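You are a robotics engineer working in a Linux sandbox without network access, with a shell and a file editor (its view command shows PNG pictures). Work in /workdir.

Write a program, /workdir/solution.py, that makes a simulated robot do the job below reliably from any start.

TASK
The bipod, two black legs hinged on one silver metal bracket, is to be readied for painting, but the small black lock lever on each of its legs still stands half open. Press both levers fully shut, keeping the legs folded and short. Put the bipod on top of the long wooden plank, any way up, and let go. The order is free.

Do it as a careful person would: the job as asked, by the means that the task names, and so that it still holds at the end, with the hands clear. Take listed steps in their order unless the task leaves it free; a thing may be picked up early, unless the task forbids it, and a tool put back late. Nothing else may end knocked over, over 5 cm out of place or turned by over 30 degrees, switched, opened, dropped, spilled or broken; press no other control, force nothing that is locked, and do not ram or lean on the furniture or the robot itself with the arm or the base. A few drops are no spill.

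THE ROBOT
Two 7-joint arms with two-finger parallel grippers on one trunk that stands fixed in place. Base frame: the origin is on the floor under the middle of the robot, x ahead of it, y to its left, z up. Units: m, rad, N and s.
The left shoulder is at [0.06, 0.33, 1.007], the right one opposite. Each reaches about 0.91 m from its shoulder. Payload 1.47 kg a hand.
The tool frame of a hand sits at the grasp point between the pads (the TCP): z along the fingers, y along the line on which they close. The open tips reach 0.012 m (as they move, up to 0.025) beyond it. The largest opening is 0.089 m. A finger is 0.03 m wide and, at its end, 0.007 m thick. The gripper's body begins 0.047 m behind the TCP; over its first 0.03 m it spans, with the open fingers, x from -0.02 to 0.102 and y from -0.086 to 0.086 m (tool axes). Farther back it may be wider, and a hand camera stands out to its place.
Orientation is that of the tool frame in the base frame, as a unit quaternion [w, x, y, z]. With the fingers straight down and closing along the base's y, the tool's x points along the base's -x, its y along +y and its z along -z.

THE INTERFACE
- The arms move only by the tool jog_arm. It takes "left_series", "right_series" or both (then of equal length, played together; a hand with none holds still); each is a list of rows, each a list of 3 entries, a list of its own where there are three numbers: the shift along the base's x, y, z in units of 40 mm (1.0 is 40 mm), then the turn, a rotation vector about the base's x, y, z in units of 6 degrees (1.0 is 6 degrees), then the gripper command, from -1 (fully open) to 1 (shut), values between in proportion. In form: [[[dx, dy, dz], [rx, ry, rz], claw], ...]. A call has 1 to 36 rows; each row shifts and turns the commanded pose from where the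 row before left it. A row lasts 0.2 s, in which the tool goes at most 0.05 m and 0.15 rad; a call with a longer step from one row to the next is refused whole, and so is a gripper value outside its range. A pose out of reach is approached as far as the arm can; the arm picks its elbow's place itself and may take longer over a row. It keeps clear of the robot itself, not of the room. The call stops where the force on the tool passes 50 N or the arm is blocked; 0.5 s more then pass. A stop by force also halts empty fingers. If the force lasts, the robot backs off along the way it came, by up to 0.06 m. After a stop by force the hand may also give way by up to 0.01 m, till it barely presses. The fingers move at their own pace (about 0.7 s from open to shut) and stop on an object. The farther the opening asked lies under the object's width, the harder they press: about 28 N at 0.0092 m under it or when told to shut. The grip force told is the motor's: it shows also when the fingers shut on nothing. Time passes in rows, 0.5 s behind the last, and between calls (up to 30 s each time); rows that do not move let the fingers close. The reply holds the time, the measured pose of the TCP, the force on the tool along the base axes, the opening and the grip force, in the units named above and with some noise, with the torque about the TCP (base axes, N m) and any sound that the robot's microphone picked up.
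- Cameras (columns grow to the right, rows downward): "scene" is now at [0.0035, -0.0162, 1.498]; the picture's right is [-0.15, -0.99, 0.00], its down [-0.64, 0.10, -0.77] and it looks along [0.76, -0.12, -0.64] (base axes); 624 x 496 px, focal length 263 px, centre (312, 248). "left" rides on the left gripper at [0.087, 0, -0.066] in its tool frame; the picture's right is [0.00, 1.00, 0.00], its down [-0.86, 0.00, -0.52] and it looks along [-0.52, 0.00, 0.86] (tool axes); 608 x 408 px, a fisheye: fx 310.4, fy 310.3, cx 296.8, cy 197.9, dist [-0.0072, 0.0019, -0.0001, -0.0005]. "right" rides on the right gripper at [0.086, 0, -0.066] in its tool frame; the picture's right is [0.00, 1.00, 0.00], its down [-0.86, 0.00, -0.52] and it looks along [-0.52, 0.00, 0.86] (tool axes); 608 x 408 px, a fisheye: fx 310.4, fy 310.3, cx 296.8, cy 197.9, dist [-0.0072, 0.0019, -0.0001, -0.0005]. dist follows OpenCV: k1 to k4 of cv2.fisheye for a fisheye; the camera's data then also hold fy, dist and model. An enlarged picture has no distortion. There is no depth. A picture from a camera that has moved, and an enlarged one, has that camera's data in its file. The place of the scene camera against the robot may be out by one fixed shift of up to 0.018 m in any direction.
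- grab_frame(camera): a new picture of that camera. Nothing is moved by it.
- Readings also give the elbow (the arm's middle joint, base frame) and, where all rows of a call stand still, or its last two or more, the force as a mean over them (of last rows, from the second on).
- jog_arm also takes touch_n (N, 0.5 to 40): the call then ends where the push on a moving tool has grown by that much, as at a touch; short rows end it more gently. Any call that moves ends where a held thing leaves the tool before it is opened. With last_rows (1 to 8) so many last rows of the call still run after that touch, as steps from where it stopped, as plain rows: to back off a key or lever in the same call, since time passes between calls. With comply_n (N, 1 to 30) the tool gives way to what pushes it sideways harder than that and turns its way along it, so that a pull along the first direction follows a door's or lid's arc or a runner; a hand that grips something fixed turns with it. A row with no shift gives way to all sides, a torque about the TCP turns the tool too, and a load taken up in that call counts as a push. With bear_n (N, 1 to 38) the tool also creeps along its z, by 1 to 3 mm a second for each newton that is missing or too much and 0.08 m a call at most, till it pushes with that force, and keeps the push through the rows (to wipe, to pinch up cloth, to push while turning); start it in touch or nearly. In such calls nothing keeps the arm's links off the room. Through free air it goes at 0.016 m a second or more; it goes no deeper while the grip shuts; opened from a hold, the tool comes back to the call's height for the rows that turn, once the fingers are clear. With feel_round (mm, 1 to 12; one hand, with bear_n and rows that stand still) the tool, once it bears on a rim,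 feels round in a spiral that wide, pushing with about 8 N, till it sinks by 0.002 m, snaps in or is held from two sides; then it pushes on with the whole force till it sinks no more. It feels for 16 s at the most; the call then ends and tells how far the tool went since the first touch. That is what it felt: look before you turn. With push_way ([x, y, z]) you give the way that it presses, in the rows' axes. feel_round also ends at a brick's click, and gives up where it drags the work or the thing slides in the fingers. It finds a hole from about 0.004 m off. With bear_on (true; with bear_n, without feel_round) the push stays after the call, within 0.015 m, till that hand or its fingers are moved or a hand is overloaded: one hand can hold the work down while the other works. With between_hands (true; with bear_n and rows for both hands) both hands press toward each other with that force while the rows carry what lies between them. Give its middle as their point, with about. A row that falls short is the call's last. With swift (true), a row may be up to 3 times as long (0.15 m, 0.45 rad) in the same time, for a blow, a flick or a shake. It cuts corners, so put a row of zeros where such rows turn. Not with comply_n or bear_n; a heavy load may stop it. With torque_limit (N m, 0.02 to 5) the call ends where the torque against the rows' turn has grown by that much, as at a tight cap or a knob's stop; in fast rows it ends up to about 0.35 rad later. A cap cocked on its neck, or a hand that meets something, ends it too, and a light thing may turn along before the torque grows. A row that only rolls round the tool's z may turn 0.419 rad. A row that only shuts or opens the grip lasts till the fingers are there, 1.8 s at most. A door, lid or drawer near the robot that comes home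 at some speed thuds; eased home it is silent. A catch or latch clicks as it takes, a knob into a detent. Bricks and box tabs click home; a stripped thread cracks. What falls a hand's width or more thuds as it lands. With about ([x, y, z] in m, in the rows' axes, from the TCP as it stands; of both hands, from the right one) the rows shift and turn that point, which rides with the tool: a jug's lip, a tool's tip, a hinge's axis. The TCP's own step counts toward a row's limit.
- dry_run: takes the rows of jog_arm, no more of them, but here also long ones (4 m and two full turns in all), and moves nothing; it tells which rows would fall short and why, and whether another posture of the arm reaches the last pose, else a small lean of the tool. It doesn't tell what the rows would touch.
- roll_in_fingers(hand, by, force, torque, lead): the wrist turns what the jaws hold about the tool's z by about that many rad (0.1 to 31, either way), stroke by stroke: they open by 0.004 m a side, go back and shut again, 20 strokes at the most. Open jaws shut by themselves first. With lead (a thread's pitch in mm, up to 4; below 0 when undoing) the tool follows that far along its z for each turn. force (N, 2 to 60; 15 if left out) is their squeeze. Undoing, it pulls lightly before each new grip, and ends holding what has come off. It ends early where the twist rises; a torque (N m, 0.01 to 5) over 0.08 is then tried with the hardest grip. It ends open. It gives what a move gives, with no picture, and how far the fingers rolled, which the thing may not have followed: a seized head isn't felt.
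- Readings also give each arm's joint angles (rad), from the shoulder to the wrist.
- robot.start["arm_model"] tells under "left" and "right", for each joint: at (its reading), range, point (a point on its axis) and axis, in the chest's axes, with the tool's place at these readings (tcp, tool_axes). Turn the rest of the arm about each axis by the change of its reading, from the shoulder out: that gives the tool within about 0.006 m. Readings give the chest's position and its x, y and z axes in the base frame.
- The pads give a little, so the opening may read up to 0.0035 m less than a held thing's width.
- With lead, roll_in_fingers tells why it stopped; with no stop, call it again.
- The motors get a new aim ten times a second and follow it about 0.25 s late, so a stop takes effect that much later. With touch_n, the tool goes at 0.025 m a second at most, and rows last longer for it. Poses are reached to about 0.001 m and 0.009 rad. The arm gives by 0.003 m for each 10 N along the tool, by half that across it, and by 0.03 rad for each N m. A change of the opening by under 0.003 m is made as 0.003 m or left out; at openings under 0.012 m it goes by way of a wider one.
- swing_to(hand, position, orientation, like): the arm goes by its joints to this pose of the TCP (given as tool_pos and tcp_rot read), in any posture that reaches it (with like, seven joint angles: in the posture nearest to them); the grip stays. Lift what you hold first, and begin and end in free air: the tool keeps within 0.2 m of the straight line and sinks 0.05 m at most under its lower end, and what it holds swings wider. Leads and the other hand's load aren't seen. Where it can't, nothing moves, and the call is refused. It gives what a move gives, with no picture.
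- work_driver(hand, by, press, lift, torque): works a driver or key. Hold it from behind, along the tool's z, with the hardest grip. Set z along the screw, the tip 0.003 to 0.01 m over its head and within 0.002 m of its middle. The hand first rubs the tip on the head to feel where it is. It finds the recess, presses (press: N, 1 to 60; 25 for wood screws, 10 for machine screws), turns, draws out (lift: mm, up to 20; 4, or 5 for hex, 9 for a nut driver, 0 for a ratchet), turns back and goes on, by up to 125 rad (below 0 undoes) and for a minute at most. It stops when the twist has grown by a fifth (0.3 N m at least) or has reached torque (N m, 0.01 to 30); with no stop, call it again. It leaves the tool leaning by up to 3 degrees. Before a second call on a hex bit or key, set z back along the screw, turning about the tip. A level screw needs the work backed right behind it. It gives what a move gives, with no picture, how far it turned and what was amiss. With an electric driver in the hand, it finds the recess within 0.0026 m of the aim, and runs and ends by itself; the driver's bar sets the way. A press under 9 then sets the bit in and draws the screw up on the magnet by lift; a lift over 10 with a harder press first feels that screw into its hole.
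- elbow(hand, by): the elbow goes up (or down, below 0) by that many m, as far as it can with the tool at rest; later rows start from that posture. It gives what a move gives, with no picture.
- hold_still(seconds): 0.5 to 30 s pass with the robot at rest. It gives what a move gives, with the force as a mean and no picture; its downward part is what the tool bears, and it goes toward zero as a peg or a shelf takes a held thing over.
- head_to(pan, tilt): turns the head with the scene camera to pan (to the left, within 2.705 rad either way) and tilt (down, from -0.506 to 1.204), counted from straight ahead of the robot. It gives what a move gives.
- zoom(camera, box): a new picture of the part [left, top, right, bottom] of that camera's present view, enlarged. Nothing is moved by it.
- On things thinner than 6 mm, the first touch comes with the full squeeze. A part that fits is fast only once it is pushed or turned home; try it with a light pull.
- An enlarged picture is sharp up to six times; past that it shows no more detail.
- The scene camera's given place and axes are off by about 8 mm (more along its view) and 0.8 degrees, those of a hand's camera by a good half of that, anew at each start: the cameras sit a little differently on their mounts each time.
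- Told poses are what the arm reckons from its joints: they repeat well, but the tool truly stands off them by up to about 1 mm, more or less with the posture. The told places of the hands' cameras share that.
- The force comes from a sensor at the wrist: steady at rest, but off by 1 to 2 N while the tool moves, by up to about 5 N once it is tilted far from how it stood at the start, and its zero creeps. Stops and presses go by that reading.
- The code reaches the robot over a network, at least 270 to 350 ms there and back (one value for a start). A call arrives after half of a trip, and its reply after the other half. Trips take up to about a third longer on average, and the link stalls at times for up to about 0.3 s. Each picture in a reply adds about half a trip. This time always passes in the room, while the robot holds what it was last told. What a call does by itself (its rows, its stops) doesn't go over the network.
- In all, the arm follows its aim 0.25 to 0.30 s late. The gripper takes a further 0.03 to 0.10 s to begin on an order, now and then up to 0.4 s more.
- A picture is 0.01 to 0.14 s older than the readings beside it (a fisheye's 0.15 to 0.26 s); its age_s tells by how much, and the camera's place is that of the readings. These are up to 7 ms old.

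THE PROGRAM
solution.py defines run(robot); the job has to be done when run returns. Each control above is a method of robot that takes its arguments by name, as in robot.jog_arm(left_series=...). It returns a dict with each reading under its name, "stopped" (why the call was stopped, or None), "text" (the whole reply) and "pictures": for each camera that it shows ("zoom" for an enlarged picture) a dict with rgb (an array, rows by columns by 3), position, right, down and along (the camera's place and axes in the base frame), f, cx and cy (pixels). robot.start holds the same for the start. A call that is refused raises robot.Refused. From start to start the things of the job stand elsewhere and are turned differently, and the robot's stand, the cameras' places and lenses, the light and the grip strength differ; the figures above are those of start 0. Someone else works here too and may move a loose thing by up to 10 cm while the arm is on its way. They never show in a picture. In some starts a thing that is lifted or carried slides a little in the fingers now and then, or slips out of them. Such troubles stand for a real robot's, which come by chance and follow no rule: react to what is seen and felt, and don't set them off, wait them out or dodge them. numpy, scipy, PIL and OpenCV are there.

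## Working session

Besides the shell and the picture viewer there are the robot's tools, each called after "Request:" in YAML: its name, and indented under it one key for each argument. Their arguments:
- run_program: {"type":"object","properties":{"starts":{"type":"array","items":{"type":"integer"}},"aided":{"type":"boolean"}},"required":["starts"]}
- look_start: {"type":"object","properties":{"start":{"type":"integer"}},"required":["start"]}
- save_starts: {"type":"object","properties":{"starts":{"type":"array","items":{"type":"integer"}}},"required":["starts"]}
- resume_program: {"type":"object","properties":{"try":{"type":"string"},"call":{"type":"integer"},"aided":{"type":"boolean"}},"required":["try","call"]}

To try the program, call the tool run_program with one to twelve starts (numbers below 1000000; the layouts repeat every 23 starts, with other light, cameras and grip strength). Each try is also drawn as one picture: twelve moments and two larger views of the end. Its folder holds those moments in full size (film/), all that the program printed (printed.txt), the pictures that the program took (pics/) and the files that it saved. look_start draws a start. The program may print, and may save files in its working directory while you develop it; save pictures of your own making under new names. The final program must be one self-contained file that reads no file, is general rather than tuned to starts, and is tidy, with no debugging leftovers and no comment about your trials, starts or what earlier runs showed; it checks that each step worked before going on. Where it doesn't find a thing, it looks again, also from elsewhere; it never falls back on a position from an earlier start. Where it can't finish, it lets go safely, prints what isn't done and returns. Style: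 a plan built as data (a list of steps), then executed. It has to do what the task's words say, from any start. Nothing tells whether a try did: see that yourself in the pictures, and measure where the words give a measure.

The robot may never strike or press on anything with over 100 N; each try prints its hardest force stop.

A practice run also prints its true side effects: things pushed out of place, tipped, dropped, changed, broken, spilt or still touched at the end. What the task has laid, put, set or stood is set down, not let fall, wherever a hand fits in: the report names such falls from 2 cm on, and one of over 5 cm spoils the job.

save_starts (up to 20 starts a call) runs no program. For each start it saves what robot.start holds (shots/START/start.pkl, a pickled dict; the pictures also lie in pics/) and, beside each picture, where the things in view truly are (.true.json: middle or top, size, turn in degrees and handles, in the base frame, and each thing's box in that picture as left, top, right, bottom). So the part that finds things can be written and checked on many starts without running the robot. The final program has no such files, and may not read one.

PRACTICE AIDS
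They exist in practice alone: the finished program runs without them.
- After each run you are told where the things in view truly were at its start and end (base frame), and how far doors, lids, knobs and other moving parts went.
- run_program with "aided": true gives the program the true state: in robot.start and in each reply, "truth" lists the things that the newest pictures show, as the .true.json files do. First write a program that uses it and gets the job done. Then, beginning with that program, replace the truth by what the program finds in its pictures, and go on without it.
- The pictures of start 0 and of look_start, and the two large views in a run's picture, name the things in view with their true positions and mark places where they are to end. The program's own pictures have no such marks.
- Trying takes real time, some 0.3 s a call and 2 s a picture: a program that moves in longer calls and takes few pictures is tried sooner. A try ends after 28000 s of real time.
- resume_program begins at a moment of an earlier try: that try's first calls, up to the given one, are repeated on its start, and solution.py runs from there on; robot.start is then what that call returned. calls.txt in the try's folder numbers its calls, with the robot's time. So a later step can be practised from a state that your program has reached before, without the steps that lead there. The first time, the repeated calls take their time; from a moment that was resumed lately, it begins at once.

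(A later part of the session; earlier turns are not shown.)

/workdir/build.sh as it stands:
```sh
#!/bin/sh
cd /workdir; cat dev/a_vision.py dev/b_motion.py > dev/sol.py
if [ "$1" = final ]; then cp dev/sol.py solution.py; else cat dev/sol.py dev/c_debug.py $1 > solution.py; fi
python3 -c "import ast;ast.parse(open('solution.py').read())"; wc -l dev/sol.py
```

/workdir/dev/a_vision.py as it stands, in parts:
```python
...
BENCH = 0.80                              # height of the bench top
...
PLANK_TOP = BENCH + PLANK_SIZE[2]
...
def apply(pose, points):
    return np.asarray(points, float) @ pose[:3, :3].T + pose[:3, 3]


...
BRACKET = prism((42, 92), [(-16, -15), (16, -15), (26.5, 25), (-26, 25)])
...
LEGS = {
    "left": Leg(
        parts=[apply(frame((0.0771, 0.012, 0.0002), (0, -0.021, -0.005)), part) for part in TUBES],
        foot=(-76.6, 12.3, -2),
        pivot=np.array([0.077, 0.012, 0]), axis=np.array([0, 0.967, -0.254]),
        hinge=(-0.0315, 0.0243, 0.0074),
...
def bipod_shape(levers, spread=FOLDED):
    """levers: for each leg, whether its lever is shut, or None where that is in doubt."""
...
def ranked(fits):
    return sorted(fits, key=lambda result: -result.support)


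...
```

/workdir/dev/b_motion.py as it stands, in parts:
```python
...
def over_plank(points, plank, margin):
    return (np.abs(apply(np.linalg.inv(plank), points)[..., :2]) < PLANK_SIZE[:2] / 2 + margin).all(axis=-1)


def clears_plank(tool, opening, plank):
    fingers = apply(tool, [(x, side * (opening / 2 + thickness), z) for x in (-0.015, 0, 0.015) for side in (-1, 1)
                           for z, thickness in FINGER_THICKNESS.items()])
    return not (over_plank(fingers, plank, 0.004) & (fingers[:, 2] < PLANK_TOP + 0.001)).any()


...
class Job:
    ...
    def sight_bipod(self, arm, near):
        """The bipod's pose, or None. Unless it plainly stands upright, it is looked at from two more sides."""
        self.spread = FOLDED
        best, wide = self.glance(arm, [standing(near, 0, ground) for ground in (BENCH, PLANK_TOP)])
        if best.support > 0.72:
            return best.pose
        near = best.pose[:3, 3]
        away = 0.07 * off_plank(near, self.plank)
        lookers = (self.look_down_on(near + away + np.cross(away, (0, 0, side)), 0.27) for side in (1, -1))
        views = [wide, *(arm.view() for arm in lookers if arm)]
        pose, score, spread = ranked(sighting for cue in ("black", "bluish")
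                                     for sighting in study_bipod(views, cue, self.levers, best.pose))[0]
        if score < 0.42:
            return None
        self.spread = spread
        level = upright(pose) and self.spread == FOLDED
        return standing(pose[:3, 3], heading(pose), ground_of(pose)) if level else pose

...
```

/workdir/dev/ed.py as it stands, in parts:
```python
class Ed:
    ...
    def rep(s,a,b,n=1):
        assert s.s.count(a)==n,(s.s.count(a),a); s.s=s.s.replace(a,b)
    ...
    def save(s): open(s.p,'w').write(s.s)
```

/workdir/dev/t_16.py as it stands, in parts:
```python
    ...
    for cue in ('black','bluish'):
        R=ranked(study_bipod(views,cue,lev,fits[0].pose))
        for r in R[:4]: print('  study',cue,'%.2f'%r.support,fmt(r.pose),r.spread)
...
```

```bash
cd /workdir && cat dev/ed.py && cp dev/a_vision.py dev/a_vision_v3.py && cp dev/b_motion.py dev/b_motion_v3.py && python3 - <<'EOF'
import sys; sys.path.insert(0,'dev')
from ed import Ed
e=Ed('dev/b_motion.py')
e.rep('''def clears_plank(tool, opening, plank):''','''def weighed(sighting, plank):
    """The sighting, believed the less the deeper the bipod would stick in the plank or the bench."""
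    shape = bipod_shape(dict.fromkeys(LEGS, True), sighting.spread)
    points = apply(sighting.pose, np.vstack(shape.crisp + shape.rough + [BRACKET]))
    depth = np.max(np.where(over_plank(points, plank, -0.006), PLANK_TOP, BENCH) - points[:, 2])
    return sighting._replace(support=sighting.support - 10 * max(depth - 0.005, 0))


def clears_plank(tool, opening, plank):''')
e.rep('''ranked(sighting for cue in ("black", "bluish")''','''ranked(weighed(sighting, self.plank) for cue in ("black", "bluish")''')
e.save()
EOF
./build.sh final && diff keep/final_v3.py solution.py; sed -i 's/R=ranked(study_bipod(views,cue,lev,fits\[0\].pose))/R=ranked(weighed(x,plank) for x in study_bipod(views,cue,lev,fits[0].pose))/' dev/t_16.py && python3 dev/t_16.py | grep -E "study|right"
```

```text
class Ed:
    def __init__(s,p): s.p=p; s.s=open(p).read()
    def rep(s,a,b,n=1):
        assert s.s.count(a)==n,(s.s.count(a),a); s.s=s.s.replace(a,b)
    def span(s,a,b,new):
        i=s.s.index(a); j=s.s.index(b,i); s.s=s.s[:i]+new+s.s[j:]
    def save(s): open(s.p,'w').write(s.s)
1216 dev/sol.py
753a754,761
> def weighed(sighting, plank):
>     """The sighting, believed the less the deeper the bipod would stick in the plank or the bench."""
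>     shape = bipod_shape(dict.fromkeys(LEGS, True), sighting.spread)
>     points = apply(sighting.pose, np.vstack(shape.crisp + shape.rough + [BRACKET]))
>     depth = np.max(np.where(over_plank(points, plank, -0.006), PLANK_TOP, BENCH) - points[:, 2])
>     return sighting._replace(support=sighting.support - 10 * max(depth - 0.005, 0))
> 
> 
994c1002
<         pose, score, spread = ranked(sighting for cue in ("black", "bluish")
---
>         pose, score, spread = ranked(weighed(sighting, self.plank) for cue in ("black", "bluish")
081_right
  study black 0.52 (0.025 -0.003 0.016 yaw 179 roll 5 pitch 1) low 0.838 (0, 0)
  study black 0.52 (0.025 -0.003 0.016 yaw 179 roll 5 pitch 1) low 0.838 (0, 0)
  study black 0.52 (0.025 -0.003 0.016 yaw 179 roll 5 pitch 1) low 0.838 (0, 0)
  study black 0.52 (0.025 -0.003 0.016 yaw 180 roll 5 pitch 1) low 0.838 (0, 0)
  study bluish 0.49 (0.026 -0.003 0.016 yaw 179 roll 15 pitch 1) low 0.836 (0, 0)
  study bluish 0.49 (0.025 -0.004 0.016 yaw 179 roll 16 pitch 0) low 0.836 (0, 0)
  study bluish 0.46 (0.025 -0.003 0.013 yaw 179 roll 9 pitch -1) low 0.833 (0, 0)
  study bluish 0.45 (0.025 -0.002 0.013 yaw 179 roll 9 pitch -1) low 0.832 (0, 0)
097_right
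  study black 0.52 (0.026 -0.002 0.015 yaw 179 roll 4 pitch -0) low 0.837 (0, 0)
  study black 0.51 (0.026 -0.002 0.015 yaw 179 roll 4 pitch -0) low 0.837 (0, 0)
  study black 0.51 (0.026 -0.002 0.015 yaw 179 roll 4 pitch -0) low 0.837 (0, 0)
  study black 0.51 (0.026 -0.002 0.015 yaw 179 roll 4 pitch -0) low 0.837 (0, 0)
  study bluish 0.49 (0.026 -0.002 0.014 yaw 178 roll 13 pitch -1) low 0.832 (0, 0)
  study bluish 0.49 (0.026 -0.003 0.015 yaw 179 roll 13 pitch 1) low 0.835 (0, 0)
  study bluish 0.44 (0.026 -0.002 0.012 yaw 179 roll 8 pitch -2) low 0.830 (0, 0)
  study bluish 0.44 (0.026 -0.002 0.012 yaw 179 roll 8 pitch -1) low 0.830 (0, 0)
116_right
  study black 0.52 (0.026 -0.002 0.015 yaw 179 roll 4 pitch -1) low 0.836 (0, 0)
  study black 0.51 (0.026 -0.002 0.015 yaw 179 roll 4 pitch -0) low 0.836 (0, 0)
  study black 0.51 (0.026 -0.002 0.015 yaw 179 roll 4 pitch -1) low 0.836 (0, 0)
  study black 0.51 (0.026 -0.002 0.014 yaw 179 roll 3 pitch -0) low 0.836 (0, 0)
  study bluish 0.48 (0.026 -0.002 0.013 yaw 178 roll 13 pitch -1) low 0.831 (0, 0)
  study bluish 0.47 (0.026 -0.002 0.013 yaw 178 roll 13 pitch -1) low 0.831 (0, 0)
  study bluish 0.44 (0.026 -0.002 0.011 yaw 179 roll 9 pitch -2) low 0.829 (0, 0)
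  study bluish 0.43 (0.026 -0.002 0.012 yaw 178 roll 10 pitch -2) low 0.830 (0, 0)
```

Request:
run_program:
  starts: [18,19,20,21,22]
  aided: false

```text
start 18: the program ran to its end; ended at 195 s after 97 calls; force stops 0; side effects: none; picture: runs/022_start18/film.png
truly, at the start (base frame, m): left leg lock lever middle [0.771, 0.284, 0.825], turned to 45.0 degrees (shut 0.0, open 80.0); right leg lock lever middle [0.732, 0.297, 0.833], turned to 45.0 degrees (shut 0.0, open 80.0); bipod middle [0.726, 0.188, 0.82], turned -102.0 degrees; length of timber middle [0.559, -0.245, 0.819], turned 101.0 degrees; spare rubber foot middle [0.735, 0.475, 0.808], turned -50.0 degrees; right swivel foot middle [0.743, 0.341, 0.815], turned to 26.5 degrees (shut -32.0, open 32.0); spare rubber foot middle [0.75, 0.435, 0.808], turned -90.0 degrees; right inner leg tube middle [0.729, 0.268, 0.816], slid to -0.0 (shut 0.0, open 0.085)
truly, at the end (base frame, m): left leg lock lever middle [0.545, -0.281, 0.861], turned to -0.0 degrees (shut 0.0, open 80.0); right leg lock lever middle [0.581, -0.278, 0.867], turned to -0.0 degrees (shut 0.0, open 80.0); bipod middle [0.543, -0.175, 0.859], turned 102.0 degrees; length of timber middle [0.559, -0.245, 0.819], turned 101.0 degrees; left swivel foot middle [0.562, -0.324, 0.851], turned to -12.5 degrees (shut -32.0, open 32.0); right ball joint middle [0.587, -0.319, 0.855], turned to 15.4 degrees (shut -30.0, open 30.0); right swivel foot middle [0.589, -0.322, 0.853], turned to 23.6 degrees (shut -32.0, open 32.0); left inner leg tube middle [0.548, -0.25, 0.852], slid to -0.0 (shut 0.0, open 0.085); vice screw bar middle [0.36, 0.92, 0.846], turned to 0.0 degrees (shut 0.0, open 200.0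); left bipod leg middle [0.546, -0.242, 0.853], turned to -3.0 degrees (shut 0.0, open 90.0); vice jaw middle [0.449, 0.92, 0.864], slid to 0.0 (shut 0.0, open 0.08); right inner leg tube middle [0.572, -0.25, 0.855], slid to -0.0 (shut 0.0, open 0.085)
truly, parts that move: left leg lock lever turns from 0 (shut) to 80 (open) degrees: 45 at the start, -0 to 45 on the way, -0 at the end; right leg lock lever turns from 0 (shut) to 80 (open) degrees: 45 at the start, -0 to 45 on the way, -0 at the end; right swivel foot turns from -32 (shut) to 32 (open) degrees: 26.5 at the start, 23.4 to 26.7 on the way, 23.6 at the end; right inner leg tube slides from 0 (shut) to 85 (open) mm: -0 at the start, -0 to -0 on the way, -0 at the end; vice screw bar turns from 0 (shut) to 200 (open) degrees: 0 at the start, 0 to 0 on the way, 0 at the end; vice jaw slides from 0 (shut) to 80 (open) mm: 0 at the start, 0 to 0 on the way, 0 at the end; drill trigger slides from 0 (shut) to 9 (open) mm: -0 at the start, -0 to -0 on the way, -0 at the end; lock-on button slides from 0 (shut) to 3 (open) mm: -0 at the start, -0 to -0 on the way, -0 at the end
Step: gauge the hand cameras
Step: find the plank
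Step: find the bipod
Step: bring the levers within reach
Step: find the bipod
Step: shut the left lever
Step: shut the right lever
Step: lay the bipod on the plank
Step: find the plank
Step: find the bipod
Step: take the hands away
Done: both levers are shut and the bipod lies on the plank.

start 19: the program ran to its end; ended at 142 s after 85 calls; force stops 0; side effects: none; picture: runs/022_start19/film.png
truly, at the start (base frame, m): left leg lock lever middle [0.811, 0.231, 0.825], turned to 45.0 degrees (shut 0.0, open 80.0); right leg lock lever middle [0.845, 0.253, 0.833], turned to 45.0 degrees (shut 0.0, open 80.0); bipod middle [0.763, 0.326, 0.82], turned 130.0 degrees; length of timber middle [0.643, -0.027, 0.819], turned -13.0 degrees
truly, at the end (base frame, m): left leg lock lever middle [0.694, -0.06, 0.861], turned to -0.0 degrees (shut 0.0, open 80.0); right leg lock lever middle [0.707, -0.025, 0.866], turned to -0.0 degrees (shut 0.0, open 80.0); bipod middle [0.597, -0.016, 0.859], turned 167.0 degrees; length of timber middle [0.643, -0.027, 0.819], turned -13.0 degrees
truly, parts that move: left leg lock lever turns from 0 (shut) to 80 (open) degrees: 45 at the start, -0 to 45 on the way, -0 at the end; right leg lock lever turns from 0 (shut) to 80 (open) degrees: 45 at the start, -0 to 45 on the way, -0 at the end; vice screw bar turns from 0 (shut) to 200 (open) degrees: 0 at the start, 0 to 0 on the way, 0 at the end; left swivel foot turns from -32 (shut) to 32 (open) degrees: -7.7 at the start, -15.5 to -7.7 on the way, -15.5 at the end; right bipod leg turns from 0 (shut) to 90 (open) degrees: -0.1 at the start, -3 to -0.1 on the way, -3 at the end; left bipod leg turns from 0 (shut) to 90 (open) degrees: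 -0.1 at the start, -3 to -0.1 on the way, -3 at the end; right inner leg tube slides from 0 (shut) to 85 (open) mm: -0 at the start, -0 to 0.1 on the way, 0.1 at the end; left inner leg tube slides from 0 (shut) to 85 (open) mm: -0 at the start, -0 to -0 on the way, -0 at the end
Step: gauge the hand cameras
Step: find the plank
Step: find the bipod
Step: bring the levers within reach
Step: find the bipod
Step: shut the left lever
Step: shut the right lever
Step: lay the bipod on the plank
Step: find the plank
Step: find the bipod
Step: take the hands away
Done: both levers are shut and the bipod lies on the plank.

start 20: the program ran to its end; ended at 171 s after 93 calls; force stops 0; side effects: none; picture: runs/022_start20/film.png
truly, at the start (base frame, m): left leg lock lever middle [0.763, -0.003, 0.825], turned to 45.0 degrees (shut 0.0, open 80.0); right leg lock lever middle [0.8, 0.013, 0.833], turned to 45.0 degrees (shut 0.0, open 80.0); bipod middle [0.732, 0.098, 0.82], turned 119.0 degrees; length of timber middle [0.66, -0.282, 0.819], turned -85.0 degrees
truly, at the end (base frame, m): left leg lock lever middle [0.648, -0.347, 0.861], turned to -0.0 degrees (shut 0.0, open 80.0); right leg lock lever middle [0.685, -0.348, 0.866], turned to -0.0 degrees (shut 0.0, open 80.0); bipod middle [0.659, -0.241, 0.859], turned 95.0 degrees; length of timber middle [0.66, -0.282, 0.819], turned -85.0 degrees; vice screw bar middle [0.41, 0.87, 0.846], turned to 0.0 degrees (shut 0.0, open 200.0); vice jaw middle [0.498, 0.87, 0.864], slid to 0.0 (shut 0.0, open 0.08); left swivel foot middle [0.66, -0.391, 0.851], turned to -13.6 degrees (shut -32.0, open 32.0)
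truly, parts that move: left leg lock lever turns from 0 (shut) to 80 (open) degrees: 45 at the start, -0 to 45 on the way, -0 at the end; right leg lock lever turns from 0 (shut) to 80 (open) degrees: 45 at the start, -0 to 45 on the way, -0 at the end; vice screw bar turns from 0 (shut) to 200 (open) degrees: 0 at the start, 0 to 0 on the way, 0 at the end; vice jaw slides from 0 (shut) to 80 (open) mm: 0 at the start, 0 to 0 on the way, 0 at the end; drill trigger slides from 0 (shut) to 9 (open) mm: -0 at the start, -0 to -0 on the way, -0 at the end; direction switch slides from 0 (shut) to 8 (open) mm: 0 at the start, 0 to 0 on the way, 0 at the end; left swivel foot turns from -32 (shut) to 32 (open) degrees: -7.7 at the start, -13.8 to -6.7 on the way, -13.6 at the end; right swivel foot turns from -32 (shut) to 32 (open) degrees: 26.5 at the start, 21.5 to 26.5 on the way, 21.8 at the end
Step: gauge the hand cameras
Step: find the plank
Step: find the bipod
Step: bring the levers within reach
Step: find the bipod
Step: shut the left lever
Step: shut the right lever
Step: lay the bipod on the plank
Step: find the plank
Step: find the bipod
Step: take the hands away
Done: both levers are shut and the bipod lies on the plank.

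start 21: the program ran to its end; ended at 105 s after 67 calls; force stops 0; side effects: none; picture: runs/022_start21/film.png
truly, at the start (base frame, m): left leg lock lever middle [0.795, 0.392, 0.825], turned to 45.0 degrees (shut 0.0, open 80.0); right leg lock lever middle [0.771, 0.359, 0.833], turned to 45.0 degrees (shut 0.0, open 80.0); bipod middle [0.872, 0.318, 0.82], turned -31.0 degrees; length of timber middle [0.608, 0.024, 0.819], turned -132.0 degrees; right swivel foot middle [0.732, 0.384, 0.815], turned to 26.5 degrees (shut -32.0, open 32.0); left swivel foot middle [0.751, 0.407, 0.813], turned to -7.7 degrees (shut -32.0, open 32.0); spare rubber foot middle [0.785, 0.525, 0.808], turned -50.0 degrees; spare rubber foot middle [0.8, 0.485, 0.808], turned -90.0 degrees
truly, at the end (base frame, m): left leg lock lever middle [0.555, -0.004, 0.862], turned to -0.0 degrees (shut 0.0, open 80.0); right leg lock lever middle [0.579, -0.032, 0.867], turned to -0.0 degrees (shut 0.0, open 80.0); bipod middle [0.641, 0.059, 0.859], turned 47.0 degrees; length of timber middle [0.608, 0.024, 0.819], turned -132.0 degrees
truly, parts that move: left leg lock lever turns from 0 (shut) to 80 (open) degrees: 45 at the start, -0 to 45 on the way, -0 at the end; right leg lock lever turns from 0 (shut) to 80 (open) degrees: 45 at the start, -0 to 45 on the way, -0 at the end; right swivel foot turns from -32 (shut) to 32 (open) degrees: 26.5 at the start, 18.1 to 26.5 on the way, 18.3 at the end; left swivel foot turns from -32 (shut) to 32 (open) degrees: -7.7 at the start, -11.1 to -7.7 on the way, -11.1 at the end; right inner leg tube slides from 0 (shut) to 85 (open) mm: -0 at the start, -0 to -0 on the way, -0 at the end; right bipod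 leg turns from 0 (shut) to 90 (open) degrees: -0.1 at the start, -3 to -0 on the way, -3 at the end; left inner leg tube slides from 0 (shut) to 85 (open) mm: -0 at the start, -0 to -0 on the way, -0 at the end; left bipod leg turns from 0 (shut) to 90 (open) degrees: -0.1 at the start, -3 to -0.1 on the way, -3 at the end
Step: gauge the hand cameras
Step: find the plank
Step: find the bipod
Step: shut the left lever
Step: shut the right lever
Step: lay the bipod on the plank
Step: find the plank
Step: find the bipod
Step: take the hands away
Done: both levers are shut and the bipod lies on the plank.

start 22: the program ran to its end; ended at 115 s after 69 calls; force stops 0; side effects: none; picture: runs/022_start22/film.png
truly, at the start (base frame, m): left leg lock lever middle [0.735, 0.34, 0.825], turned to 45.0 degrees (shut 0.0, open 80.0); right leg lock lever middle [0.727, 0.299, 0.833], turned to 45.0 degrees (shut 0.0, open 80.0); bipod middle [0.836, 0.307, 0.82], turned -5.0 degrees; length of timber middle [0.678, -0.024, 0.819], turned -172.0 degrees; right swivel foot middle [0.682, 0.305, 0.815], turned to 26.5 degrees (shut -32.0, open 32.0); left swivel foot middle [0.689, 0.333, 0.813], turned to -7.7 degrees (shut -32.0, open 32.0)
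truly, at the end (base frame, m): left leg lock lever middle [0.618, -0.007, 0.861], turned to 0.0 degrees (shut 0.0, open 80.0); right leg lock lever middle [0.618, -0.044, 0.866], turned to -0.0 degrees (shut 0.0, open 80.0); bipod middle [0.724, -0.015, 0.859], turned 7.0 degrees; length of timber middle [0.678, -0.024, 0.819], turned -172.0 degrees; vice screw bar middle [0.41, 0.92, 0.846], turned to 0.0 degrees (shut 0.0, open 200.0)
truly, parts that move: left leg lock lever turns from 0 (shut) to 80 (open) degrees: 45 at the start, 0 to 45 on the way, 0 at the end; right leg lock lever turns from 0 (shut) to 80 (open) degrees: 45 at the start, -0 to 45 on the way, -0 at the end; right swivel foot turns from -32 (shut) to 32 (open) degrees: 26.5 at the start, 20 to 26.5 on the way, 20.2 at the end; left swivel foot turns from -32 (shut) to 32 (open) degrees: -7.7 at the start, -11.5 to -7.7 on the way, -11.5 at the end; vice screw bar turns from 0 (shut) to 200 (open) degrees: 0 at the start, 0 to 0 on the way, 0 at the end; lock-on button slides from 0 (shut) to 3 (open) mm: -0 at the start, -0 to -0 on the way, -0 at the end; right inner leg tube slides from 0 (shut) to 85 (open) mm: -0 at the start, -0 to -0 on the way, -0 at the end; right bipod leg turns from 0 (shut) to 90 (open) degrees: -0.1 at the start, -3 to -0.1 on the way, -3 at the end
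Step: gauge the hand cameras
Step: find the plank
Step: find the bipod
Step: shut the left lever
Step: shut the right lever
Step: lay the bipod on the plank
Step: find the plank
Step: find the bipod
Step: take the hands away
Done: both levers are shut and the bipod lies on the plank.
```

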